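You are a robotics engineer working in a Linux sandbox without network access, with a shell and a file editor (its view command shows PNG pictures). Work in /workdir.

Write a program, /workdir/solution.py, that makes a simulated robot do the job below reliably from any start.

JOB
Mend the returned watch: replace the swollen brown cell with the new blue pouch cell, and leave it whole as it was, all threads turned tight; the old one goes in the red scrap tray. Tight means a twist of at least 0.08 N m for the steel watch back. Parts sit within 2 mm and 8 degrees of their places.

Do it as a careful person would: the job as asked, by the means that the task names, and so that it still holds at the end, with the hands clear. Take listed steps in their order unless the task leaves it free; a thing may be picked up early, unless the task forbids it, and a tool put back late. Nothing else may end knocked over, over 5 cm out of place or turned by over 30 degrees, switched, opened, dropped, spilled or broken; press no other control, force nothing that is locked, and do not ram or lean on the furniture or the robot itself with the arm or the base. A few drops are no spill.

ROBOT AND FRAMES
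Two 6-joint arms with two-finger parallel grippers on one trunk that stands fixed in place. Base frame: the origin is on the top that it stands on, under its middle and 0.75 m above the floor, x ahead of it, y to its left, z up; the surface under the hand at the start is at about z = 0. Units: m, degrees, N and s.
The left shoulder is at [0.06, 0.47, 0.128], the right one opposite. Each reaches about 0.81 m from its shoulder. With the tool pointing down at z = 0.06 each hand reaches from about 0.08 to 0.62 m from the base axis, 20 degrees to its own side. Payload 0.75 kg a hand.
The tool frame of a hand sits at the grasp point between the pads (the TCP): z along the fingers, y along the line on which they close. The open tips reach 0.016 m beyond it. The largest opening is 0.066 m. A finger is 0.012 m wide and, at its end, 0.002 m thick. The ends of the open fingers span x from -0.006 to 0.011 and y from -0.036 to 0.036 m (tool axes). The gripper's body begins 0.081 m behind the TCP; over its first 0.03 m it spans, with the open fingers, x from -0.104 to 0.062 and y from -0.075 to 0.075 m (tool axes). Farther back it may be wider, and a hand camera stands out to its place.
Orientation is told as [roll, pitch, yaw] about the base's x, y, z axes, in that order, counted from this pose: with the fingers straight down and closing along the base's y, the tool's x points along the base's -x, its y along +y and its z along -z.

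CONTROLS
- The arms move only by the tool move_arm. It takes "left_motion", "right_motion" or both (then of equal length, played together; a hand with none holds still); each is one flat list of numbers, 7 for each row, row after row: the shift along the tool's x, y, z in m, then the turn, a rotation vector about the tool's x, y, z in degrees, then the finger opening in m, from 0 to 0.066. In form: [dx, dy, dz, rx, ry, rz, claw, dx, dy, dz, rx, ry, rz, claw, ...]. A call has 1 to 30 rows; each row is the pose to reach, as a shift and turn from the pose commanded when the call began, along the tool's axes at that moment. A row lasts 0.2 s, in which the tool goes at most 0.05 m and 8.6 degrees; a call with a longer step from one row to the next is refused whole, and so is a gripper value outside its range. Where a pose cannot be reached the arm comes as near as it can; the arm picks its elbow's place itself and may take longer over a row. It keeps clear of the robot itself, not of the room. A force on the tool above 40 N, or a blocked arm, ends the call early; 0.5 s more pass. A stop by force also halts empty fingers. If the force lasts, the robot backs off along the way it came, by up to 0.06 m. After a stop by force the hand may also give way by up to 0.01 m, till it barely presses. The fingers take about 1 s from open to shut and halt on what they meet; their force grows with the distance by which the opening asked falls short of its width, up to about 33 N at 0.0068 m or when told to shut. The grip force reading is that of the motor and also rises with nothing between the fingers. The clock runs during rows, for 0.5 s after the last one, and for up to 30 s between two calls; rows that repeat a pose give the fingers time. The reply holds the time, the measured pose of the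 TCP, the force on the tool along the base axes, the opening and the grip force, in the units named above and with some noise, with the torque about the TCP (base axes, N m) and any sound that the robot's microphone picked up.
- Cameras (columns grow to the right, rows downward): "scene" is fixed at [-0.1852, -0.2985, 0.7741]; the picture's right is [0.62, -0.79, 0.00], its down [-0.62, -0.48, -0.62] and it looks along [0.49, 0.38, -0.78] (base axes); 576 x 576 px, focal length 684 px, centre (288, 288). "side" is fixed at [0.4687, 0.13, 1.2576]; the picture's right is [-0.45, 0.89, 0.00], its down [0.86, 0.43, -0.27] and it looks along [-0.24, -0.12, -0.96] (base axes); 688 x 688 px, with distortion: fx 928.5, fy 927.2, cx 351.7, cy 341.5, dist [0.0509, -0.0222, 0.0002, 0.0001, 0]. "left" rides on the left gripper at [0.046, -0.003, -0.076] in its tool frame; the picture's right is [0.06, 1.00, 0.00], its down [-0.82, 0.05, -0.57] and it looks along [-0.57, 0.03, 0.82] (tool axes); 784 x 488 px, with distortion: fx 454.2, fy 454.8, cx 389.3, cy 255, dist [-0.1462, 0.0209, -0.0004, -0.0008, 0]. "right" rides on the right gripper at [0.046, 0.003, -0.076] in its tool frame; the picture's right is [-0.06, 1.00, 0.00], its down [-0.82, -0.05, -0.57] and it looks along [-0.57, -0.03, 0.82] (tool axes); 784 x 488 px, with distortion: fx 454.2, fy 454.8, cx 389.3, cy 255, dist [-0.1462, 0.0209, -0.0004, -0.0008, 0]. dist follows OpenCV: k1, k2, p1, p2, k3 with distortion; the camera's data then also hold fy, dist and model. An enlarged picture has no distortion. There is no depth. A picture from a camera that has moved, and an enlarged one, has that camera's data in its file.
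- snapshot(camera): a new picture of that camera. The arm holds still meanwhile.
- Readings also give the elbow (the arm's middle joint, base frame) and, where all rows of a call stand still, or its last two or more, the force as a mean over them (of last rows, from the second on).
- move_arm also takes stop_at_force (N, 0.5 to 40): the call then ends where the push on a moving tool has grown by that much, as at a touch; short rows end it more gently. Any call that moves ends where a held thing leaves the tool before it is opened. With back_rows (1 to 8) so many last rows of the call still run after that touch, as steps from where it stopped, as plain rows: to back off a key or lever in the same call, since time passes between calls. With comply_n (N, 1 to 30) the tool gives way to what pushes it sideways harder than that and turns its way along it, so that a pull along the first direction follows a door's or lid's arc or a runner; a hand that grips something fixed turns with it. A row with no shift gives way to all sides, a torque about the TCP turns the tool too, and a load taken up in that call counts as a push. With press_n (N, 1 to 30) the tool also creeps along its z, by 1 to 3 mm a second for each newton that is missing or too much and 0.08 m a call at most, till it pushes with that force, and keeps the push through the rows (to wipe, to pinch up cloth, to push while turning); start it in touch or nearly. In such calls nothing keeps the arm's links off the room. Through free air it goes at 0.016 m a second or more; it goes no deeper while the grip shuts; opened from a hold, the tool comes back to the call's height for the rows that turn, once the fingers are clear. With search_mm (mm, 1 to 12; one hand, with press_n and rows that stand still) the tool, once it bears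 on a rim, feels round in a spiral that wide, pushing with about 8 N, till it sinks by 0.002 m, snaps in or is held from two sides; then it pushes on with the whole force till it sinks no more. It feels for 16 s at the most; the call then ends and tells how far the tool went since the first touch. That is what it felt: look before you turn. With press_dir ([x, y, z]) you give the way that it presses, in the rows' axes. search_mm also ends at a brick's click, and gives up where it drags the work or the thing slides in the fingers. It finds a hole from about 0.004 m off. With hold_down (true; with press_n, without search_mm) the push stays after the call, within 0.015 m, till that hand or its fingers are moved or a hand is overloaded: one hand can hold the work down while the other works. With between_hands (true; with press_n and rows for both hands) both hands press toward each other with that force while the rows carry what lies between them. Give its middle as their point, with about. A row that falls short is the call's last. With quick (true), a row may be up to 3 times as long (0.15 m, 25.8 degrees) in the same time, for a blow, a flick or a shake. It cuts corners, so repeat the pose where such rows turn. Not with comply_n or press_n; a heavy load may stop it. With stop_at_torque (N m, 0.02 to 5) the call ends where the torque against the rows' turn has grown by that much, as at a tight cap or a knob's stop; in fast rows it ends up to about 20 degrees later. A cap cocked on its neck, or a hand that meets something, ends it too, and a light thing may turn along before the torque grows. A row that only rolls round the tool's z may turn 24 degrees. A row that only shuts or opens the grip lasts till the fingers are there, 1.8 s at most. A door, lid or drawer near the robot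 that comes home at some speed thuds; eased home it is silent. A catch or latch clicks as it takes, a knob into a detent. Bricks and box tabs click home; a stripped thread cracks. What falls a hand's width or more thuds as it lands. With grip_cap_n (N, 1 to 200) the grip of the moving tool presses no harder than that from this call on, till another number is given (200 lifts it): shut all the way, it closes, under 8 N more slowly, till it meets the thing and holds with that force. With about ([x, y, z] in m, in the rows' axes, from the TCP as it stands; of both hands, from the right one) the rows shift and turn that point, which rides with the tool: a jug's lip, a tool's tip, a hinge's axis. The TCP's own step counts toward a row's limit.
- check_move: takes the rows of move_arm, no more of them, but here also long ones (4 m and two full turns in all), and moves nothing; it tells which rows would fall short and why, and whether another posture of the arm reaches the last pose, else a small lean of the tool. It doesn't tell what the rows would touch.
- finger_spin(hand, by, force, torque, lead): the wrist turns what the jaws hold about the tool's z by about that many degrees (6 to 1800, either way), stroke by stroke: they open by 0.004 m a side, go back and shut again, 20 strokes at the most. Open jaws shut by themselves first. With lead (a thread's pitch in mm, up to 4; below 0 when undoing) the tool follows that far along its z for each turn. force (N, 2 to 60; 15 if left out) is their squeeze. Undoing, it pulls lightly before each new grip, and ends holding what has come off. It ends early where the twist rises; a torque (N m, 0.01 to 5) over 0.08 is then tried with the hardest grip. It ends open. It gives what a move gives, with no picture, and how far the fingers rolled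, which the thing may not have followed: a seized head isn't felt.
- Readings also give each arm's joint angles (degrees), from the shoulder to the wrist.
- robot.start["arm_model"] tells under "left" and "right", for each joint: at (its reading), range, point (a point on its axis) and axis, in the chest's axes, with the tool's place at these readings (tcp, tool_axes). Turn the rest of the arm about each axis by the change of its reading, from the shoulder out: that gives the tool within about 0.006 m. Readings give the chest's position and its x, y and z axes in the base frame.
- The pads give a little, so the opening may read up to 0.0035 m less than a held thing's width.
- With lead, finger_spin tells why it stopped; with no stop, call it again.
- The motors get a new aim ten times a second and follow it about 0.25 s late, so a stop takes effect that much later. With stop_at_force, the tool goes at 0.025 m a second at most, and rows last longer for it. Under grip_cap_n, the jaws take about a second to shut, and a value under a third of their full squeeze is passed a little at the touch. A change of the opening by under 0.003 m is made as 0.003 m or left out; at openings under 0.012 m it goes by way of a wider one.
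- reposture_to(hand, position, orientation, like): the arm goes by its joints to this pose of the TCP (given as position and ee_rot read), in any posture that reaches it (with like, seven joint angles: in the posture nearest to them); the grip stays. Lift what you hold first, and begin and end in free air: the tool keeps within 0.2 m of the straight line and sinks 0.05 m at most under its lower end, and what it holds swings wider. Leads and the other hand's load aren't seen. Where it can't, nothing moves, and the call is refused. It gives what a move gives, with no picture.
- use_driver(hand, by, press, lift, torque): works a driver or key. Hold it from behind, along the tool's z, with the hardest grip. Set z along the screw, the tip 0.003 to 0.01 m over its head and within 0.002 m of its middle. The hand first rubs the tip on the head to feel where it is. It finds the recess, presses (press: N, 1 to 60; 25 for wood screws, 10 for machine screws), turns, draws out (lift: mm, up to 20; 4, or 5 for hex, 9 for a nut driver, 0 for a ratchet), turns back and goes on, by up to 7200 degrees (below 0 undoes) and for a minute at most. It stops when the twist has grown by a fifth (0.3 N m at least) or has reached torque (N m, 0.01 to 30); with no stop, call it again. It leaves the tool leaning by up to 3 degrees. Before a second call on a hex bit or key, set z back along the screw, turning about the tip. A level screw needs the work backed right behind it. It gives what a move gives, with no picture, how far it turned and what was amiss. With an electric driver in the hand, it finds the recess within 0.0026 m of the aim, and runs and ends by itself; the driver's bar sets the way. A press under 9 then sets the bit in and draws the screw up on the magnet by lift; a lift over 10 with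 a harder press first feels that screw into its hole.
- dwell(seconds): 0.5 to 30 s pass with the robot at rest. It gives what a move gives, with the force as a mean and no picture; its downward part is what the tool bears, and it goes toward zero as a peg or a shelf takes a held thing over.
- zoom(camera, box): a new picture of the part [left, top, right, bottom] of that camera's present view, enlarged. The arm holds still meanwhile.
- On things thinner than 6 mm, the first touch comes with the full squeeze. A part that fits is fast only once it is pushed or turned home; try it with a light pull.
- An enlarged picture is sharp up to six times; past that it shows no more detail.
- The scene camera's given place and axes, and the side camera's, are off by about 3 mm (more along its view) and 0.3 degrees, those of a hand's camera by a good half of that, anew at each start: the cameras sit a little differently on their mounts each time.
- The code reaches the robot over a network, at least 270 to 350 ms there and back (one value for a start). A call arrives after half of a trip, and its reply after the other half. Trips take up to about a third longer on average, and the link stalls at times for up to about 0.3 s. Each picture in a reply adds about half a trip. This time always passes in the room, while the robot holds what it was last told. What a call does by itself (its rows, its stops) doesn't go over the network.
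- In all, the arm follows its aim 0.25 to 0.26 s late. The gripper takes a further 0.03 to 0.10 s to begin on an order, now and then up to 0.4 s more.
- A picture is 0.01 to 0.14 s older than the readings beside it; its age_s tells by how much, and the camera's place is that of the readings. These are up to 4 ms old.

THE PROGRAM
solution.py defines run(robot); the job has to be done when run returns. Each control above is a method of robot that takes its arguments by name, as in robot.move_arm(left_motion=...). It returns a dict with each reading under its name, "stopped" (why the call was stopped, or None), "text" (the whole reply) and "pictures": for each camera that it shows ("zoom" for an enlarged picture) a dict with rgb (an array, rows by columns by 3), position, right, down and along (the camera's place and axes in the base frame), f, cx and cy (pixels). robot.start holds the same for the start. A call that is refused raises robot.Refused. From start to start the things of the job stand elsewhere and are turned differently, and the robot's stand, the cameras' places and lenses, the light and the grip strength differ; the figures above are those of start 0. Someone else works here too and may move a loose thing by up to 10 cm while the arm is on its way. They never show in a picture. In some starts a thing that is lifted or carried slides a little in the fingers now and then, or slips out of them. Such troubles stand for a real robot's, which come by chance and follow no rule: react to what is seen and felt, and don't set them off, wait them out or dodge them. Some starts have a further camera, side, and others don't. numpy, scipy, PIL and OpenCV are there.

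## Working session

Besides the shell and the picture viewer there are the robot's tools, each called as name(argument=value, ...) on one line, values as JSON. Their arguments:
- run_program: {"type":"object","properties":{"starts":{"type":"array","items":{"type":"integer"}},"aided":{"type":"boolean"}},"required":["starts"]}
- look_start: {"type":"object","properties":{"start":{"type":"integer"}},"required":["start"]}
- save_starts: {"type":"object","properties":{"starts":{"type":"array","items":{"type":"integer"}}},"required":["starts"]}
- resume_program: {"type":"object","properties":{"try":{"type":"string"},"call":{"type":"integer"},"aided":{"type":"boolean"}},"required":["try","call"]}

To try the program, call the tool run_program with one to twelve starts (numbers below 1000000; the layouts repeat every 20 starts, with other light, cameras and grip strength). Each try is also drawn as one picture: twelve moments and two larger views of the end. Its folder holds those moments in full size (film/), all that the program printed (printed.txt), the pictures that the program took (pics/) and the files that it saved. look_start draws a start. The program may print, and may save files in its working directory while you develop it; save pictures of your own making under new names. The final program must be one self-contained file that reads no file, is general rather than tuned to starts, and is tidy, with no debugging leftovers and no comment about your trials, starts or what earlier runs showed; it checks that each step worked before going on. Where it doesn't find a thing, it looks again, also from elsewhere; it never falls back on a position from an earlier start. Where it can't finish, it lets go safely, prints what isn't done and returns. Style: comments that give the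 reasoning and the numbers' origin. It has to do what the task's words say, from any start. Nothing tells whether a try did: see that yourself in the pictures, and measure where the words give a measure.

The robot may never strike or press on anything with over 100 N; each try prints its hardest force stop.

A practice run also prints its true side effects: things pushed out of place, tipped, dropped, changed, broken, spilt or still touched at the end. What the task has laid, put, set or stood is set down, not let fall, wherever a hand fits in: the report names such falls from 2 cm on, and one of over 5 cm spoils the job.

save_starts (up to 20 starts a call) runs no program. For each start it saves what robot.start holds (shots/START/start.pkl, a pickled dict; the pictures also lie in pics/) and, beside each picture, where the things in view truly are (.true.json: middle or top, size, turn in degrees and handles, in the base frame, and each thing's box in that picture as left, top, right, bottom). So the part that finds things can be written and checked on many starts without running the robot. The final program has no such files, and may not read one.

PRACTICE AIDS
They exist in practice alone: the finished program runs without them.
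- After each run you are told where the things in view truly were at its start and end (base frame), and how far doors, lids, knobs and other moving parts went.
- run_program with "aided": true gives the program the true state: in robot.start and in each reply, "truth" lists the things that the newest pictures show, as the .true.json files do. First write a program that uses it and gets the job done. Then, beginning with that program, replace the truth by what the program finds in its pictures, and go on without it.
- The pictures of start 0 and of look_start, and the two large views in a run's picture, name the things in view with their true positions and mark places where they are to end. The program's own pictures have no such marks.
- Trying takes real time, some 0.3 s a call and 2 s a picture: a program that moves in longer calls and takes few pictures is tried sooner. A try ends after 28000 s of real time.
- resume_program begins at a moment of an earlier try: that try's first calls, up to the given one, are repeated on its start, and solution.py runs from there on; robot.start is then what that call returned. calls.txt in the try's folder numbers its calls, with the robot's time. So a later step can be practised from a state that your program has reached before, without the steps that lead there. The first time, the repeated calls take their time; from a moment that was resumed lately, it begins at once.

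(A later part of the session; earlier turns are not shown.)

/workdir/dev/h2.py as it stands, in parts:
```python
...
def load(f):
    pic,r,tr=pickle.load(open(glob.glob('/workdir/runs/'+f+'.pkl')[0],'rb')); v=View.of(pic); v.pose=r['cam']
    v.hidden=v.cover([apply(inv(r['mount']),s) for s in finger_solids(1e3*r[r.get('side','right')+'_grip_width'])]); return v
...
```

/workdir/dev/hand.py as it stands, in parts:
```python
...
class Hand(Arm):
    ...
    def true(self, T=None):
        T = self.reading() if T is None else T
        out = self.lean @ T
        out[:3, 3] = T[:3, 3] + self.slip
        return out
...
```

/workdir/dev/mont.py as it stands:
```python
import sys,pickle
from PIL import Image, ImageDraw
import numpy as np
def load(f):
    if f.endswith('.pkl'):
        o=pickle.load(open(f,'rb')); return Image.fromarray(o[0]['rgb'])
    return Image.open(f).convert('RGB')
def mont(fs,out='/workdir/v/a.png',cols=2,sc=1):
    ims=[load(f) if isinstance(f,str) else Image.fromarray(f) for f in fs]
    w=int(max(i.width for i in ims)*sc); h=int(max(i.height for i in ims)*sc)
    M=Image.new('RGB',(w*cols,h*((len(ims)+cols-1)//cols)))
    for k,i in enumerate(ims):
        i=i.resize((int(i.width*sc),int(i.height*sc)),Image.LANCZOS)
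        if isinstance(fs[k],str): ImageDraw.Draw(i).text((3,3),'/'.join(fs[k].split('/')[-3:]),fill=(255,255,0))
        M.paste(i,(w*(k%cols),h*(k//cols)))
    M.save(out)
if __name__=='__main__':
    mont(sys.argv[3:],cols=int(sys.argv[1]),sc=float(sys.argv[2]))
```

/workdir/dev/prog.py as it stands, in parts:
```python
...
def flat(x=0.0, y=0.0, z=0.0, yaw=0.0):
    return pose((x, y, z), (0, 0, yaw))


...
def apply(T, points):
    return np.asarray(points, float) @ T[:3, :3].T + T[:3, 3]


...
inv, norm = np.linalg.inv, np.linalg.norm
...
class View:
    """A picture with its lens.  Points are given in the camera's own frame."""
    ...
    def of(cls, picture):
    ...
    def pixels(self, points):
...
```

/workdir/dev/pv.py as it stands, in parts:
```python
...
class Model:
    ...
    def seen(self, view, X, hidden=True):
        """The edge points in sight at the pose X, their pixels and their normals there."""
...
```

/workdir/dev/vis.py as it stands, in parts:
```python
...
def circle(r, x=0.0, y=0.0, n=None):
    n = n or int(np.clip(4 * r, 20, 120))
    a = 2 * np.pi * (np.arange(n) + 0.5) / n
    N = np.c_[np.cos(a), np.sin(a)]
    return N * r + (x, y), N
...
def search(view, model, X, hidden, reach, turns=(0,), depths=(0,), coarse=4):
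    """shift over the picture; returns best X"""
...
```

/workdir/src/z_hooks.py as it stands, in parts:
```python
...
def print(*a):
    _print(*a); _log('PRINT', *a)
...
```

View /workdir/runs/026_start106/film.png

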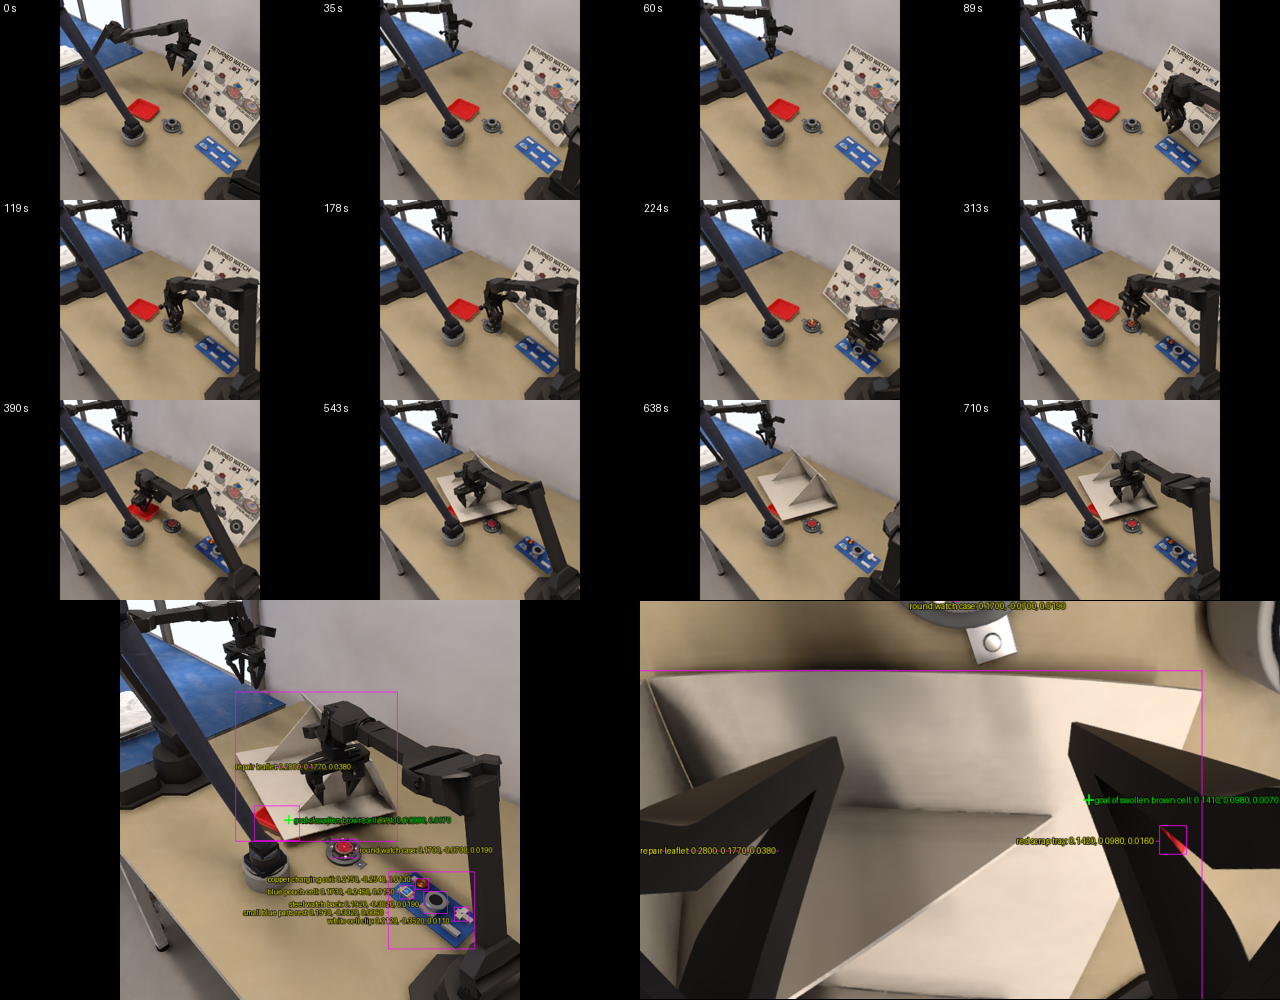

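```bash
cd /workdir && git init -q . 2>/dev/null; printf 'runs\nshots\npics\nv\nstart0\n__pycache__\n' > .gitignore; git add -A >/dev/null 2>&1; git -c user.name=a -c user.email=a@b commit -qm "first whole jobs" ; tail -n1 -q runs/026*/log.txt; grep -n -A70 "TAKE swollen" runs/026_start106/log.txt | cut -c1-190 | head -64
```

```text
 824.6 END real 847
 854.2 END real 865
 859.6 END real 857
 931.6 END real 954
 839.5 END real 848
 709.9 END real 649
 866.9 END real 881
  38.6 END real 34
  38.3 END real 31
 923.0 END real 915
145: 337.6 TAKE swollen cell real 337
146- 340.3   move r [ 213. -350.   60.] err [0.2  0.7  0.32] F [1.4, -1.0, -8.3] sag [0.1  0.   0.03] [-0.   -0.02 -0.02]
147- 350.8   move r [170. -67.  59.] err [-0.49 -0.49 -0.79] F [-1.5, -9.6, 1.0] sag [-0.   -0.09  0.06] [-0.01 -0.02 -0.02]
148- 353.3   grip (28,) w 27.8 f 0.1
149- 353.3    fit pic32 watch r70 share 0.94 n253 weak 0.22 off [0.98 0.56 0.6  0.54 0.09 0.22] next 0.94 0.1s
150- 356.1   go 1 err [ 0.63  0.58 -0.32 -0.24 -0.17 -0.06] tipz 36.4 F [1.0, 3.3, 4.3]
151- 356.1    fit pic33 watch r5 share 0.89 n202 weak 0.45 off [-0.08 -0.19  0.18  0.04 -0.03 -0.16] next 0.00 0.0s
152- 356.1    fit pic33 swollen cell r7 share 0.84 n68 weak 0.68 off [-0.14  0.02 -0.22  0.48  0.17 -0.23] next 0.00 0.0s
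153- 356.1   look swollen cell in site [-0.14  0.02 21.21] [ 0.48  0.17 -0.23] 
154- 358.9   go 1 err [ 0.22  0.34  0.73  0.19 -0.13  0.13] tipz 29.2 F [0.8, 1.8, 5.3]
155- 358.9    fit pic34 watch r5 share 0.89 n193 weak 0.45 off [ 0.14  0.24 -0.   -0.03  0.01  0.03] next 0.00 0.0s
156- 358.9    fit pic34 swollen cell r7 share 0.79 n64 weak 0.63 off [-0.14  0.   -0.22  0.12  0.21 -0.11] next 0.00 0.0s
157- 358.9   look swollen cell in site [-0.27  0.03 20.98] [ 0.6   0.38 -0.34] 
158- 367.9   go 5 err [ 0.15 -0.36  0.36 -0.22  0.05  0.1 ] tipz 22.7 F [-2.4, -7.2, -3.7]
159- 370.9   grip (0, 8) w 19.6 f 7.1
160- 373.3   move r [171. -67.  53.] err [-0.3 -0.2 -0.3] F [0.2, -1.2, -7.5] sag [-0.   -0.14  0.19] [-0.01 -0.02 -0.01]
161- 373.3 PUT right swollen cell scrap tray real 366
162- 374.9   move r [171. -67.  59.] err [ 0.3   0.1  -1.26] F [0.2, -0.4, -7.3] sag [-0.   -0.19  0.18] [-0.01 -0.01 -0.01]
163- 380.7   move r [157.  12.  60.] err [ 0.42  0.44 -0.05] F [-3.2, -15.2, -2.2] sag [ 0.02 -0.12  0.1 ] [-0.01 -0.01 -0.01]
164- 386.9   move r [141.  90.  60.] err [-0.97 -0.22 -0.24] F [-2.2, -16.3, 0.1] sag [-0.01 -0.34  0.51] [-0.01 -0.01 -0.01]
165- 386.9    fit pic35 scrap tray r70 share 1.00 n42 weak 1.00 off [-0.35  2.66 -3.35  0.12  0.1   0.47] next 1.00 0.1s
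166- 389.8   go 1 err [ 0.37 -0.14 -0.33 -0.16  0.04 -0.19] tipz 14.6 F [0.7, 5.1, 4.4]
167- 389.8    fit pic36 scrap tray r5 share 1.00 n11 weak 0.00 off [ 5.6  -1.21  1.64 -0.01  0.03 -0.05] next 0.00 0.0s
168- 389.8    fit pic37 scrap tray r70 share 1.00 n42 weak 1.00 off [12.24  4.6  -6.49  0.22  0.05 -0.04] next 1.00 0.1s
169- 389.8    fit pic38 swollen cell r7 share 0.90 n66 weak 0.80 off [-1.52 -0.57  0.02  0.05 -0.01 -0.19] next 0.00 0.0s
170- 389.8   look swollen cell in site [-10.96  -4.84  19.94] [ -0.17   0.73 179.67] in hand [ 0.68 -0.16 -1.16] [ -0.48   1.14 179.61]
171- 398.2   go 3 err [-2.32  3.23  8.74  1.01  0.08  0.25] tipz 15.2 F [-5.0, -20.5, 4.0]
172- 401.1   grip (28,) w 27.6 f 0.0
173- 403.3   move r [151.  84.  42.] err [-0.1 -0.4  0. ] F [-0.2, -2.4, -6.7] sag [ 0.01 -0.33  0.48] [-0.01 -0.02 -0.  ]
174- 403.3    fit pic39 scrap tray r5 share 1.00 n20 weak 1.00 off [-4.72 -0.68 -1.42  0.    0.01  0.02] next 1.00 0.0s
175- 403.3    fit pic40 scrap tray r70 share 1.00 n47 weak 1.00 off [ 3.28 -3.58 -6.44  0.06  0.09 -0.  ] next 1.00 0.1s
176- 403.3    fit pic41 swollen cell r7 share 0.53 n43 weak 0.30 off [ 4.35 -4.8  -0.05 -0.11 -0.42 -0.37] next 0.44 0.0s
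177- 403.3 PRINT put the swollen cell in the tray: the swollen cell is not where it should be
178- 403.3 FIND_PART swollen cell real 405
179- 407.2   move r [151.  84.  60.] err [0.   0.   0.03] F [0.4, -2.3, -8.0] sag [ 0.01 -0.33  0.48] [-0.01 -0.02 -0.  ]
180- 408.7   move r [150.  84.  59.] err [-0.2   0.1  -0.97] F [-1.0, -3.0, -2.7] sag [ 0.01 -0.33  0.48] [-0.01 -0.02 -0.  ]
181- 411.8   grip (66.0,) w 65.6 f 0.1
182- 414.2   move r [151.  85.  96.] err [ 0.4  -0.1  -0.35] F [0.4, -1.4, -6.5] sag [ 0.01 -0.29  0.39] [-0.01 -0.03 -0.  ]
183- 420.1   move r [146.  73.  94.] err [-1.11 -0.7  -1.61] F [3.6, 23.4, 0.8] sag [ 0.01  0.   -0.16] [-0.01 -0.03 -0.01]
184- 426.0   move r [142.  60.  96.] err [-0.02 -1.91  0.02] F [0.1, 0.5, -5.2] sag [-0.06 -0.03 -0.12] [-0.01 -0.03 -0.01]
185- 426.0    fit pic42 scrap tray r20 share 0.96 n82 weak 0.91 off [-20.12  -2.48  -0.2   -0.13   0.01  -0.17] next 0.86 0.1s
186- 426.0    fit pic42 swollen cell r55 share 0.88 n71 weak 0.76 off [  4.17   7.65   3.97   6.14   7.35 -78.17] next 0.84 1.1s
187: 426.0 TAKE swollen cell real 424
188- 426.0 PARK right real 424
189- 433.4   move r [142.  61. 218.] err [0.   0.7  1.63] F [-4.3, -23.2, -9.6] sag [-0.06  0.17 -0.52] [-0.01 -0.03  0.  ]
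190- 454.4   move r [ 322. -471.  215.] err [-0.7  -0.6  -0.89] F [-7.6, 0.2, -4.3] sag [-0.05 -0.02  0.08] [-0.01 -0.02  0.01]
191- 468.8   move l [152.  84. 215.] err [ 1.17 -0.48 -0.24] F [-2.9, 16.2, -7.3] sag [-0.17 -0.14  0.06] [-0.03  0.09  0.04]
192- 475.2   move l [151.  86.  60.] err [0.27 0.82 0.12] F [1.0, -0.6, 5.0] sag [-0.04 -0.04  0.05] [-0.03  0.09  0.04]
193- 477.9   grip (28,) w 28.0 f 0.1
194- 477.9    fit pic43 scrap tray r70 share 1.00 n47 weak 1.00 off [ 9.7   0.29 -4.    0.    0.26 -0.85] next 1.00 0.1s
195- 482.4   go 2 err [ 0.64 -0.52 -0.52 -0.32 -0.12  0.02] tipz 28.7 F [1.3, -3.8, -0.6]
196- 482.4    fit pic44 scrap tray r5 share 1.00 n18 weak 1.00 off [ 0.   -0.17  1.29 -0.    0.04 -0.19] next 0.00 0.0s
197- 482.4    fit pic45 scrap tray r70 share 1.00 n45 weak 1.00 off [ 7.72  4.84 -8.2   0.04  0.01 -0.18] next 1.00 0.1s
198- 482.4    fit pic46 swollen cell r7 share 0.07 n6 weak 0.00 off [ 0.93  7.34 -0.03 -0.02 -0.07 -0.01] next 0.06 0.0s
199- 482.4 PRINT put the swollen cell in the tray: the swollen cell is not where it should be
200- 482.4 FIND_PART swollen cell real 469
201- 482.4 PARK left real 469
202- 492.6   move l [154.  74. 215.] err [-0.1  -0.1  -0.19] F [-0.2, 0.6, -8.1] sag [ 0.01  0.03 -0.16] [-0.03  0.09  0.06]
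203- 508.9   move l [323. 469. 216.] err [ 0.4  -1.2   0.39] F [-8.1, -0.7, -3.9] sag [-0.14  0.1  -0.  ] [-0.03  0.09  0.07]
204- 510.4   move r [ 325. -472.  216.] err [ 0.1 -0.6  0. ] F [2.0, -1.1, -0.3] sag [-0.05 -0.02  0.08] [-0.01 -0.02  0.01]
205- 516.7   move r [ 325. -471.   59.] err [ 0.1   0.1  -0.99] F [1.3, -0.2, 5.5] sag [-0.06 -0.03 -0.05] [-0.01 -0.02  0.01]
206- 519.1   grip (66.0,) w 65.6 f 0.0
207- 521.4   move r [ 325. -471.   96.] err [ 0.6 -0.1  0. ] F [-0.1, 1.4, -8.3] sag [-0.06 -0.02 -0.05] [-0.01 -0.02  0.01]
208- 540.0   move r [155.  53.  96.] err [ 1.09  0.14 -0.09] F [-3.6, -18.4, -2.0] sag [-0.06 -0.07  0.02] [-0.01 -0.03  0.  ]bash: git: command not found
```

```bash
cd /workdir && mkdir -p hist && cp -r src hist/src_026; for s in 109 112; do sed -n 7,14p runs/026_start$s/log.txt | cut -c1-170; done; awk '/TAKE coil/{n++} n==2' runs/026_start103/log.txt | grep -v "fit.*watch\|fit.*rest" | cut -c1-150 | sed -n 12,60p
```

```text
  13.8   move r [350. -56. 217.] err [0.3  0.2  0.63] F [-12.6, -17.6, -9.3] sag [ 0.  -0.   0.1] [ 0.   -0.   -0.01]
  27.3   move r [ 323. -470.  217.] err [-0.4  0.5  0.6] F [10.1, 0.6, 3.1] sag [0.04 0.08 0.05] [-0.    0.04 -0.  ]
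  27.3    fit pic2 other r6 share 1.00 n108 weak 1.00 off [0.53 0.73 0.87 0.01 0.   0.04] next 1.00 0.1s
  27.3 FIND_SITE left scrap tray real 20
  27.3    fit pic3 scrap tray r100 share 0.69 n77 weak 0.39 off [-268.67  493.37   -0.42   -0.04   -0.03  -60.91] next 0.46 1.1s
  27.3    fit pic4 scrap tray r100 share 0.84 n94 weak 0.36 off [-268.72  496.84    0.61   -0.06   -0.12  -61.07] next 0.48 1.1s
  27.3 PRINT Giving up: the scrap tray is not to be seen.  Not done: find the watch, the rest and the tray; unscrew the back; lay the back aside; take out the coil; take 
  33.4   grip (66.0,) w 66.0 f 0.1
  26.8   move r [ 322. -469.  217.] err [-0.6  0.8  0.6] F [-9.3, 1.2, -5.1] sag [-0.07 -0.09  0.11] [-0.    0.04 -0.01]
  26.8    fit pic2 other r6 share 1.00 n108 weak 1.00 off [ 0.86 -1.82 -0.51  0.06  0.01 -0.07] next 0.00 0.1s
  26.8 FIND_SITE left scrap tray real 19
  26.8    fit pic3 scrap tray r100 share 0.54 n61 weak 0.00 off [-182.86  479.09   -0.23   -0.01    0.01 -122.34] next 0.44 1.0s
  26.8    fit pic4 scrap tray r100 share 0.78 n87 weak 0.54 off [-170.47  482.88   -0.7    -0.26   -0.07 -122.53] next 0.65 1.1s
  26.8 PRINT Giving up: the scrap tray is not to be seen.  Not done: find the watch, the rest and the tray; unscrew the back; lay the back aside; take out the coil; take 
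  32.8   grip (66.0,) w 66.1 f 0.1
  34.3   move l [322. 470. 217.] err [ 0.2 -0.1  0.2] F [-0.7, 0.9, -1.8] sag [ 0.04  0.12 -0.02] [-0.    0.05  0.12]
 650.1   grip (0, 8) w 24.1 f 9.4
 652.4   move r [ 172. -172.   43.] err [-0.4 -0.4 -0.9] F [0.1, 1.6, -9.8] sag [-0.03 -0.08  0.01] [-0.01  0.11 -0.08]
 652.4 PUT right coil watch real 625
 654.3   move r [ 172. -173.   60.] err [-0.1  -0.8  -0.27] F [0.6, 1.1, -8.5] sag [-0.03 -0.05 -0.05] [-0.01  0.11 -0.08]
 658.8   move r [217. -54.  60.] err [ 0.69  0.64 -0.07] F [-3.1, -12.8, -0.3] sag [ 0.02 -0.17  0.12] [-0.01  0.11 -0.08]
 662.9   go 2 err [-0.65 -0.77 -0.91 -0.07  0.13  0.15] tipz 35.8 F [2.5, 9.7, 0.8]
 662.9    fit pic64 coil r7 share 0.84 n48 weak 0.50 off [ 0.24  1.13  0.39  0.32  0.24 -0.  ] next 0.00 0.0s
 662.9   look coil in site [ 0.96  0.25 35.21] [-0.02  0.2   0.3 ] in hand [ 0.74 -0.07 -0.19] [  -1.81    0.02 -179.96]
 672.6   go 6 err [ 0.21 -0.3  -0.09  0.47 -0.07 -0.22] tipz 31.8 F [2.3, 5.2, -1.0]
 672.6    fit pic65 coil r7 share 0.88 n50 weak 0.70 off [ 0.23  0.44  0.17  0.02  0.33 -0.  ] next 0.00 0.0s
 672.6   look coil in site [ 0.    0.31 31.5 ] [-0.06  0.76 -0.25] in hand [ 0.82 -0.08 -0.29] [  -1.41    0.22 -179.96]
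 676.5   go 2 err [-0.05  0.    0.43  0.27 -0.01 -0.02] tipz 28.8 F [-1.2, -4.3, 5.1]
 678.7   grip (36,) w 36.4 f 0.0
 680.8   move r [216. -54.  55.] err [0.2 0.3 0. ] F [0.5, 1.0, -8.0] sag [-0.05 -0.09 -0.03] [-0.01  0.11 -0.08]
 680.8    fit pic66 coil r7 share 0.94 n67 weak 0.64 off [ 0.42  0.52  0.34 -0.67 -1.41  0.  ] next 0.00 0.0s
 680.8   look coil in site [ 0.33  0.48 28.86] [-0.64 -1.13 -0.02] 
 680.8 PRINT put back the coil: the coil does not sit right
```

```bash
cd /workdir && python3 dev/mont.py 3 0.62 runs/026_start109/o003.jpg runs/026_start109/o004.jpg runs/026_start112/o003.jpg runs/026_start106/o035.jpg runs/026_start106/o037.jpg runs/026_start106/o042.jpg
```

```text
(no output)
```

View /workdir/v/a.png

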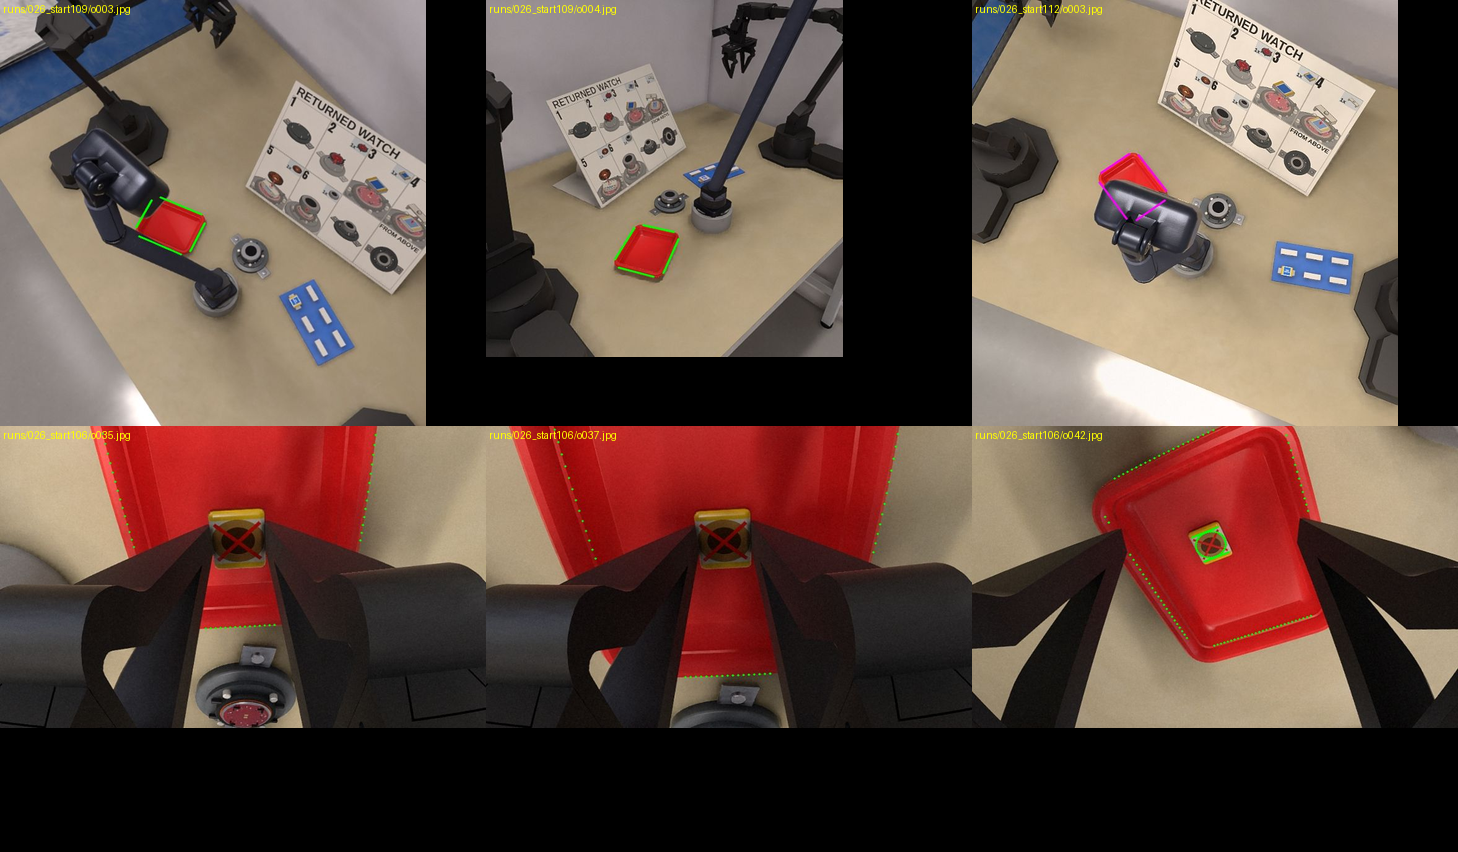

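```bash
cd /workdir && cat > dev/st.py <<'E'
import sys,re,glob,numpy as np
np.set_printoptions(precision=2,suppress=True,linewidth=220)
num=r'-?\d+\.?\d*(?:e-?\d+)?'
rows={}
for d in sorted(sum([glob.glob(f'runs/{a}_*') for a in sys.argv[1:]],[])):
    sec=None; seen={}
    L=open(d+'/log.txt').read().split('\n'); sh=None
    for i,l in enumerate(L):
        m=re.match(r'\s*[\d.]+ (TAKE|PUT|UNSCREW|PRESS_CLIP|SCREW_ON) (.*?) ?real',l)
        if m: sec=m.group(1)+' '+m.group(2).replace('right ','').replace('left ',''); seen[sec]=seen.get(sec,0)+1; sec+=str(seen[sec])
        m=re.search(r'share ([\d.]+) n(\d+) weak ([\d.]+)',l)
        if m: sh=float(m.group(1))
        if ' look ' in l:
            v=[float(x) for x in re.findall(num,l.split('site')[1])]
            rows.setdefault(sec,{})[d[-3:]]=v+[sh]
for sec,r in rows.items():
    if len(r)<3: continue
    print(sec); 
    print('   z   ',' '.join('%5.2f'%v[2] for v in r.values()))
    if 'watch' in sec or 'PRESS' in sec or 'SCREW' in sec or sec.endswith('1') and 'TAKE' in sec and 'new' not in sec: print('   xy  ',' '.join('%5.2f'%np.hypot(*v[:2]) for v in r.values()))
    print('   shr ',' '.join('%5.2f'%v[-1] for v in r.values()))
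E
python3 dev/st.py 026; grep -h label runs/026*/log.txt | cut -c1-100
```

```text
UNSCREW 1
   z    19.68 19.57 19.61 19.67 19.74 19.78 19.67 19.56
   xy    0.13  0.09  0.07  0.04  0.16  0.10  0.16  0.11
   shr   1.00  1.00  0.99  0.97  1.00  1.00  1.00  1.00
PUT back parts rest1
   z    12.19 12.07 12.00 12.10 12.53 12.17 12.07 11.90
   shr   1.00  1.00  1.00  1.00  1.00  1.00  1.00  1.00
TAKE coil1
   z    28.77 28.67 28.51 28.76 28.51 28.57 28.63 28.75
   xy    0.39  0.37  0.29  0.38  0.26  0.31  0.33  0.38
   shr   0.99  0.97  1.00  0.96  0.99  0.96  0.99  0.97
PUT coil parts rest1
   z    13.38 13.00 13.23 13.31 13.30 13.29 10.85 13.10
   shr   0.96  0.93  1.00  0.94  1.00  0.94  0.91  0.94
TAKE clip1
   z    21.51 21.72 21.62 21.63 21.58 21.64 21.73 21.77
   xy    0.05  0.15  0.11  0.12  0.12  0.07  0.08  0.13
   shr   0.88  0.92  0.87  0.91  0.92  0.84  0.83  0.85
PUT clip parts rest1
   z     7.31  7.19  7.16  7.09  7.16  7.31  7.21  7.19
   shr   0.84  0.86  0.83  0.93  0.91  0.86  0.92  0.81
TAKE swollen cell1
   z    21.19 21.10 21.50 21.43 21.01 20.98 20.93 21.52
   xy    0.11  0.13  0.03  0.09  0.24  0.27  0.42  0.03
   shr   0.86  0.81  0.95  0.93  0.80  0.79  0.84  0.83
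PUT swollen cell scrap tray1
   z     4.51 19.49 17.39  4.15  4.90 19.94  4.71  4.74
   shr   0.79  0.93  0.91  0.86  0.84  0.90  0.83  0.80
TAKE new cell1
   z    11.90 11.96 11.76 11.82 12.10 11.62 11.45
   shr   1.00  1.00  1.00  1.00  1.00  1.00  1.00
PUT new cell watch1
   z    21.11 20.86 21.07 21.03 21.31 21.02 20.84
   xy    0.52  0.56  0.21  0.63  0.44  0.18  0.48
   shr   1.00  1.00  1.00  1.00  1.00  1.00  1.00
TAKE clip2
   z     7.24  6.98  6.84  6.83  7.07  6.81  7.21
   shr   0.91  0.90  0.84  0.96  0.89  0.94  0.82
PUT clip watch1
   z    22.85 21.82 22.90 23.00 21.60 23.03 21.84
   xy    0.28  0.20  0.53  0.12  0.12  0.46  0.19
   shr   0.94  0.91  0.89  0.91  0.90  0.90  0.87
PRESS_CLIP 1
   z    21.66 21.69 21.85 21.86
   xy    0.11  0.15  0.19  0.13
   shr   0.94  0.91  0.92  0.85
TAKE coil2
   z    13.73 13.55 13.27 13.58 13.50 10.76 13.67
   shr   0.93  0.93  1.00  0.93  0.99  0.90  0.94
PUT coil watch1
   z    28.78 28.66 28.53 28.86 28.49 28.73 28.78
   xy    0.31  0.14  0.33  0.58  0.45  0.26  0.13
   shr   0.96  0.97  0.97  0.94  0.96  1.00  0.94
TAKE back1
   z    19.56 19.52 19.45 19.57 19.49 12.10
   xy    0.14  0.10  0.22  0.22  0.21  0.57
   shr   1.00  0.99  1.00  1.00  1.00  1.00
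  76.2   label [np.float32(123.46738), np.float32(166.51526)] yaw -89
  80.7   label [np.float32(124.97427), np.float32(171.34637)] yaw -76
  86.5   label [np.float32(131.82593), np.float32(179.74239)] yaw -109
  86.2   label [np.float32(115.65692), np.float32(161.60916)] yaw -85
  78.8   label [np.float32(139.13177), np.float32(187.51312)] yaw -133
  83.3   label [np.float32(119.63489), np.float32(171.21872)] yaw -95
  73.5   label [np.float32(78.96764), np.float32(129.47115)] yaw -79
  79.5   label [np.float32(98.68527), np.float32(145.629)] yaw -100
```

```bash
cd /workdir && for d in runs/026_start1{00,01,02,03,05,07,14}; do echo $d; grep -n "TEXT\|PRESS_CLIP\|PUT .* clip watch\|TIGHTEN" $d/log.txt | sed 's/right joints allow[^|]*|//; s/(the readings.*//' | cut -c1-130; done; awk '/TAKE back/{n++} n>=1' runs/026_start114/log.txt | grep -v "fit.*watch\|fit.*rest" | cut -c1-150 | sed -n 11,44p
```

```text
runs/026_start100
232: 509.1 PUT right clip watch real 476
250: 538.6 PRESS_CLIP real 512
352: 774.0    TEXT  stopped in row 15 (right hand): the torque grew by the amount asked; the commanded pose is now the measured on
359: 778.6 TIGHTEN real 800
runs/026_start101
246: 561.4 PUT right clip watch real 532
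272: 606.3 PRESS_CLIP real 587
357: 813.6    TEXT  stopped in row 30 (right hand): the torque grew by the amount asked; the commanded pose is now the measured on
364: 818.0 TIGHTEN real 833
runs/026_start102
233: 548.1 PUT right clip watch real 510
255: 594.3 PRESS_CLIP real 565
353: 817.6    TEXT  stopped in row 19 (right hand): the torque grew by the amount asked; the commanded pose is now the measured on
360: 822.0 TIGHTEN real 826
runs/026_start103
234: 532.4 PUT right clip watch real 496
264: 598.2 PRESS_CLIP real 577
runs/026_start105
238: 537.2 PUT right clip watch real 505
256: 572.4 PRESS_CLIP real 548
341: 792.0    TEXT  stopped in row 18 (right hand): the torque grew by the amount asked; the commanded pose is now the measured on
348: 796.5 TIGHTEN real 808
runs/026_start107
238: 534.0 PUT right clip watch real 503
260: 578.7 PRESS_CLIP real 556
358: 819.1    TEXT  stopped in row 21 (right hand): the torque grew by the amount asked; the commanded pose is now the measured on
365: 823.5 TIGHTEN real 838
runs/026_start114
232: 531.4 PUT right clip watch real 489
250: 564.1 PRESS_CLIP real 530
302: 657.0    TEXT  stopped in row 5 (right hand): the held thing left the tool; the commanded pose is now the measured one
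383: 861.6    TEXT  stopped in row 17 (right hand): the torque grew by the amount asked; the commanded pose is now the measured on
390: 866.1 TIGHTEN real 851
 649.2   go 1 err [ 0.07 -0.07 -0.05  0.19 -0.1   0.01] tipz 18.1 F [1.2, 2.1, 6.2]
 652.0   grip (0, 20) w 44.2 f 19.0
 654.3   move r [ 156. -247.   49.] err [-0.1  1.3  0.9] F [0.5, 0.8, -8.1] sag [ 0.25 -0.05  0.07] [0.   0.01 0.02]
 657.0    TEXT right joints allow a turn about the tool's z of: [90.0, -250.0] | stopped in row 5 (right hand): the held thing left the tool; the comm
 657.0 PRINT screw on the back: the back has left the fingers
 658.7 SCREW_ON real 631
 658.7 FIND_PART back real 631
 660.2   move r [ 155. -245.   62.] err [0.   1.1  1.46] F [0.2, -3.0, 2.7] sag [ 0.24 -0.02  0.12] [0.   0.01 0.02]
 663.0   grip (66.0,) w 66.0 f 0.1
 665.2   move r [ 155. -243.   99.] err [0.2  1.9  2.45] F [0.8, 0.1, -9.0] sag [0.24 0.11 0.15] [ 0.   -0.    0.02]
 667.3   move r [ 135. -236.   98.] err [-1.14  2.07  1.75] F [-1.3, -7.6, -1.7] sag [-0.01  0.23  0.15] [-0.    0.    0.02]
 667.3    fit pic66 back r55 share 1.00 n67 weak 1.00 off [-37.8    5.21  -5.29  -8.27   0.97  -0.  ] next 1.00 0.1s
 667.3 TAKE back real 638
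 675.2   move r [ 119. -238.   97.] err [ 0.68  0.32 -0.01] F [-1.6, -9.9, -2.8] sag [0.19 0.24 0.35] [-0.    0.    0.02]
 677.1   move r [ 119. -237.   60.] err [0.18 0.92 0.27] F [0.4, 2.6, 5.6] sag [0.19 0.16 0.48] [-0.    0.    0.02]
 680.4   grip (58,) w 57.1 f 0.2
 683.3   go 1 err [-0.51  0.04  0.35 -0.18 -0.11  0.06] tipz 25.5 F [0.8, 1.9, 5.1]
 683.3    fit pic68 back r7 share 0.25 n17 weak 0.25 off [ 0.64  0.02  0.35  0.62 -0.47  0.  ] next 0.00 0.0s
 683.3 PRINT screw on the back: the back is not where it should be
 683.3 SCREW_ON real 650
 683.3 FIND_PART back real 650
 685.8   move r [ 118. -238.   59.] err [-0.4  -0.1  -0.54] F [-0.3, -0.5, -9.0] sag [0.08 0.18 0.45] [-0.   -0.    0.02]
 687.3   move r [ 119. -238.   60.] err [ 0.8  -0.3   0.26] F [-2.1, -9.7, -0.9] sag [0.13 0.21 0.44] [-0.   -0.    0.02]
 689.6   grip (66.0,) w 66.0 f 0.1
 691.9   move r [ 118. -238.   96.] err [-0.6  -0.1   0.85] F [0.7, -1.0, -7.9] sag [0.13 0.28 0.42] [-0.   -0.01  0.02]
 698.5   move r [  98. -237.   96.] err [ 0.39 -0.79  0.15] F [2.8, 11.3, 1.2] sag [0.19 0.58 0.16] [-0.   -0.01  0.02]
 698.5    fit pic69 back r55 share 1.00 n67 weak 1.00 off [ 2.8   0.17 -1.68 -3.54 -9.87 -0.  ] next 0.64 0.1s
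 698.5 TAKE back real 661
 706.0   move r [ 117. -240.   98.] err [ 0.04 -0.35  0.97] F [0.7, 9.8, 0.5] sag [-0.1   0.39  0.32] [-0.   -0.01  0.02]
 707.9   move r [ 118. -239.   59.] err [ 0.24  0.65 -0.29] F [0.1, 1.6, 5.7] sag [-0.1   0.28  0.4 ] [-0.   -0.01  0.02]
 710.2   grip (58,) w 57.5 f 0.1
 713.0   go 1 err [ 0.31  0.21 -0.02 -0.08  0.13 -0.19] tipz 28.5 F [0.3, 2.1, 6.3]
 713.0    fit pic71 back r7 share 1.00 n67 weak 1.00 off [ 2.42 -0.3  -1.24 -1.8  -9.52 -0.  ] next 0.00 0.0s
 713.0   look back in site [ -1.51 -36.66   7.53] [ 13.07 -18.83  99.36] 
```

```bash
cd /workdir && python3 dev/mont.py 3 0.62 runs/026_start114/o0{66,68,71,72,74}.jpg runs/026_start107/o0$(grep -B1 "look coil.* 10.85" runs/026_start107/log.txt | grep -o "pic[0-9]*" | cut -c4-).jpg;  awk '/TAKE back/{n++} n>=1' runs/026_start114/log.txt | grep -v "fit.*watch\|fit.*rest" | cut -c1-170 | sed -n 45,64p
```

```text
 717.2   go 2 err [ 0.09  0.45 -0.12  0.4  -0.22  0.34] tipz 19.4 F [0.4, 5.1, -1.0]
 717.2    fit pic72 back r7 share 1.00 n67 weak 1.00 off [ 0.28 -0.64  0.52 -0.57 -1.26  0.  ] next 0.00 0.0s
 717.2   look back in site [ -0.95 -36.47   8.17] [ 13.76 -20.24  99.16] 
 725.6   go 5 err [0.29 0.39 0.02 0.15 0.06 0.15] tipz 14.1 F [-0.5, 2.1, -1.5]
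 728.6   grip (0, 20) w 44.5 f 19.8
 730.9   move r [ 119. -235.   42.] err [ 0.2  0.3 -0.9] F [0.1, -1.4, -8.8] sag [-0.04  0.36  0.31] [-0.   -0.01  0.02]
 732.8   move r [ 119. -235.   58.] err [ 0.1  -0.2  -0.28] F [0.0, -1.0, -9.2] sag [-0.04  0.35  0.3 ] [-0.   -0.01  0.02]
 742.0   move r [275. -26.  61.] err [-0.26  0.11  0.43] F [-8.6, -15.3, -2.4] sag [-0.09  0.38  0.46] [-0.   -0.01  0.02]
 744.9   go 1 err [-0.74  0.41  0.34  0.15 -0.01  0.09] tipz 37.3 F [1.1, 4.3, 4.7]
 744.9    fit pic74 back r7 share 1.00 n67 weak 1.00 off [ 0.07  0.51 -0.02  0.35 -0.14  0.  ] next 0.00 0.0s
 744.9   look back in site [-0.52 -0.32 31.9 ] [ 1.52  0.97 92.6 ] in hand [ 3.03 -0.11 -6.35] [ -0.07  -0.36 -89.87]
 752.1   go 4 err [-0.24 -0.08  0.39 -0.03  0.02 -0.06] tipz 32.6 F [-2.4, -3.0, -2.7]
 752.1    fit pic75 back r7 share 1.00 n67 weak 1.00 off [-0.21  0.24  0.3   0.06 -0.    0.  ] next 0.00 0.0s
 752.1   look back in site [ 0.22 -0.52 25.29] [ 0.23 -0.02 92.56] in hand [ 3.06 -0.12 -6.4 ] [ -0.03  -0.44 -89.87]
 764.7   go 8 err [ 0.31  0.56  0.39  0.42 -0.15 -0.35] tipz 32.6 F [-1.6, -4.1, -2.0]
 764.7    fit pic76 back r7 share 1.00 n67 weak 1.00 off [-0.27  0.34  0.11  0.04  0.01  0.  ] next 0.00 0.0s
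 764.7   look back in site [-0.57  0.41 26.54] [ 0.49  0.2  92.17] in hand [ 3.06 -0.11 -6.39] [  0.01  -0.43 -89.95]
 768.8   go 2 err [ 0.26 -0.02  0.84 -0.36  0.09 -0.02] tipz 29.2 F [-3.1, -9.6, -3.1]
 770.9   move r [276. -26.  42.] err [0.26 0.38 1.54] F [3.1, 7.7, 11.1] sag [-0.09  0.42  0.55] [ 0.   -0.01  0.02]
 777.8   roll (-120.0, 4.2) head -30 w 44.5 [1.2, 0.2, 8.7] [0.04, 0.06, 0.0]
```

View /workdir/v/a.png

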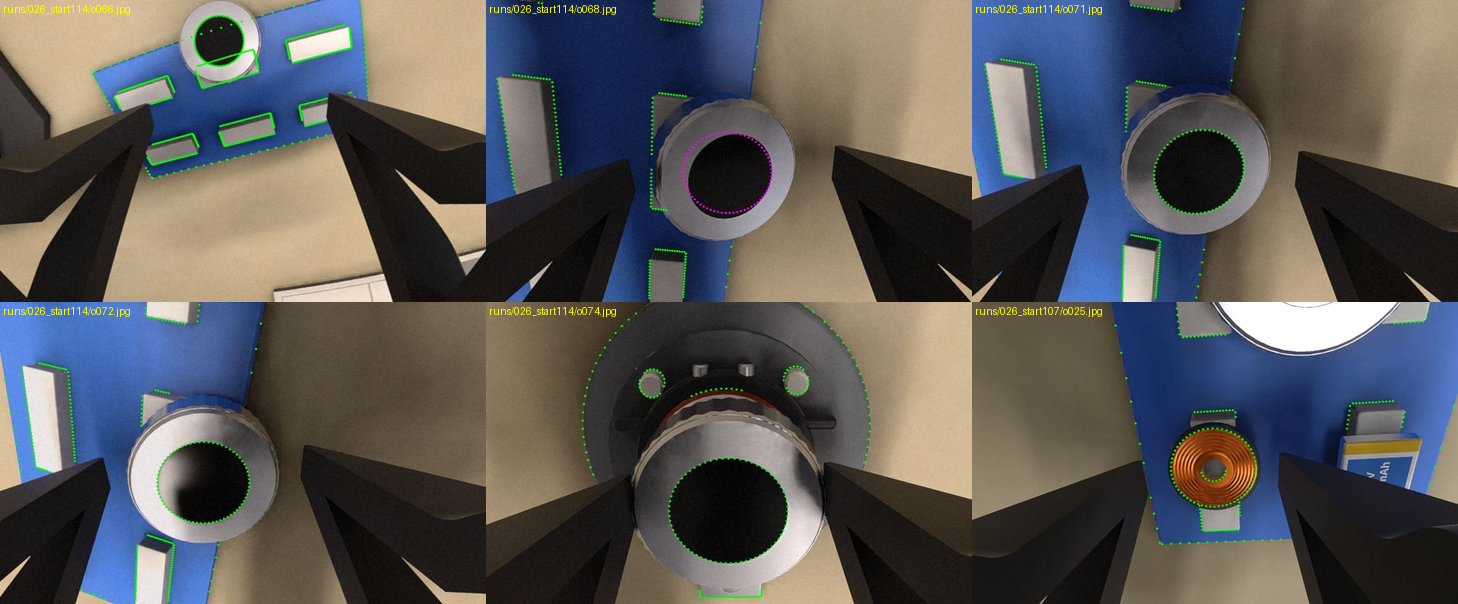

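```bash
cd /workdir && cat > dev/l1.py <<'E'
import sys,pickle,json,glob; sys.path.insert(0,'dev')
from prog import *
np.set_printoptions(precision=0,suppress=True,linewidth=200)
def truth(s):
    th={}
    for f in glob.glob(f'shots/{s}/pics/*.true.json'):
        for t in json.load(open(f))['things']:
            if 'centre' in t: th[t['name']]=flat(*(1e3*np.array(t['centre'][:2])),0,t['yaw'])
    return th
if __name__=='__main__':
  ims=[]
  for s in range(20):
    th=truth(s); L=th['repair leaflet']; w=th['round watch case']; R=th['small blue parts rest']; tr=th.get('red scrap tray',flat())
    st=pickle.load(open(f'shots/{s}/start.pkl','rb'))
    d=lambda p: apply(inv(L),p)[:2]+(0,96.5)
    print(s,'ends',apply(L,(210,-96.5,0))[:2],apply(L,(-210,-96.5,0))[:2],'watch',d(w[:3,3]),'rest',d(R[:3,3]),'tray',d(tr[:3,3]),'L',1e3*np.array(st['left_position']),d(1e3*np.array(st['left_position'])),'R',1e3*np.array(st['right_position']),d(1e3*np.array(st['right_position'])))
    if s in (9,12,3):
        v=View.of(st['pictures']['scene']); im=v.rgb.copy()
        for dd,z in (-96.5,0),(96.5,0),(96.5,265),(56.5,265),(16.5,265):
            for x in 210,-210: cv2.circle(im,tuple(v.pixels(apply(inv(v.pose)@L,(x,dd,z))).astype(int)),3,(255,0,255),-1)
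        ims.append(cv2.resize(im,(500,500)))
  cv2.imwrite('v/a.png',np.hstack(ims)[...,::-1])
E
python3 dev/l1.py
```

```text
0 ends [ 405. -225.] [449. 193.] watch [  65. -101.] rest [ 212. -201.] tray [-161. -145.] L [346.  76. 212.] [-83. -90.] R [ 298. -192.  293.] [ 189. -110.]
1 ends [290. -58.] [334. 360.] watch [ 135. -129.] rest [ 331. -154.] tray [ -61. -153.] L [291. 202. 304.] [-49. -26.] R [348. -66. 212.] [213.  58.]
2 ends [ 257. -160.] [380. 242.] watch [  54. -139.] rest [234. -98.] tray [ -58. -254.] L [294. 197. 302.] [-142.  -69.] R [346. -75. 213.] [103.  60.]
3 ends [ 317. -375.] [310.  45.] watch [-96. -92.] rest [  73. -162.] tray [-292. -190.] L [353.  34. 212.] [-198.   43.] R [ 316. -275.  302.] [110.   0.]
4 ends [ 402. -118.] [265. 279.] watch [  -5. -171.] rest [ 202. -271.] tray [-161. -196.] L [337. 249. 216.] [-158.   57.] R [283. -61. 249.] [118. -94.]
5 ends [ 410. -371.] [374.  48.] watch [-151. -109.] rest [  54. -148.] tray [-310. -164.] L [333. 120. 213.] [-286.  -34.] R [ 326. -139.  214.] [-28. -64.]
6 ends [ 276. -345.] [392.  58.] watch [ -25. -178.] rest [192. -92.] tray [-178. -254.] L [289.  16. 213.] [-141.  -87.] R [ 291. -377.  272.] [236.  23.]
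7 ends [ 263. -287.] [292. 132.] watch [   4. -158.] rest [ 189. -229.] tray [ -58. -282.] L [397. 470. 259.] [-554.   81.] R [ 299. -394.  263.] [315.  43.]
8 ends [ 295. -154.] [375. 259.] watch [  54. -158.] rest [274. -83.] tray [-135. -290.] L [279. 219. 302.] [-153.  -87.] R [289. -28. 260.] [ 88. -30.]
9 ends [ 315. -229.] [221. 180.] watch [ -87. -132.] rest [ 119. -156.] tray [-273. -200.] L [367. 316. 266.] [-310.  173.] R [290.   2. 212.] [-21.  27.]
10 ends [ 305. -210.] [442. 187.] watch [  58. -143.] rest [ 274. -106.] tray [-151. -230.] L [336. 111. 261.] [-104.  -75.] R [ 312. -169.  272.] [169.  -7.]
11 ends [ 315. -283.] [351. 136.] watch [   6. -113.] rest [ 101. -223.] tray [-122. -213.] L [290.  13. 213.] [-83. -50.] R [ 282. -216.  324.] [146. -39.]
12 ends [ 228. -200.] [322. 209.] watch [  59. -145.] rest [ 302. -137.] tray [-131. -209.] L [345.  78. 237.] [-87.  52.] R [ 344. -238.  266.] [221. 122.]
13 ends [ 293. -126.] [286. 294.] watch [ 102. -121.] rest [ 350. -130.] tray [-82. -96.] L [346.  76. 213.] [ 9. 56.] R [ 410. -281.  215.] [368. 114.]
14 ends [ 382. -299.] [462. 114.] watch [ -42. -163.] rest [ 195. -241.] tray [-204. -266.] L [338. 107. 214.] [-180. -121.] R [ 300. -189.  266.] [ 118. -101.]
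15 ends [ 382. -316.] [418. 103.] watch [ -75. -137.] rest [  88. -224.] tray [-220. -269.] L [332. 126. 266.] [-225.  -88.] R [ 372. -192.  214.] [ 88. -21.]
16 ends [ 314. -254.] [343. 165.] watch [ -63. -164.] rest [ 158. -175.] tray [-193. -269.] L [366. 203. 215.] [-250.   19.] R [345. -81. 213.] [36. 19.]
17 ends [ 374. -214.] [294. 199.] watch [ -68. -154.] rest [ 150. -184.] tray [-295. -196.] L [332. 256. 260.] [-259.   48.] R [344. -85. 239.] [78. -5.]
18 ends [ 445. -307.] [358. 103.] watch [-157. -101.] rest [  19. -208.] tray [-353. -130.] L [370. 195. 214.] [-297.   31.] R [287. -45. 250.] [ -80. -101.]
19 ends [ 491. -242.] [382. 164.] watch [ -61. -156.] rest [  88. -262.] tray [-282. -205.] L [324. 143. 214.] [-205.  -62.] R [ 322. -147.  235.] [  75. -139.]
```

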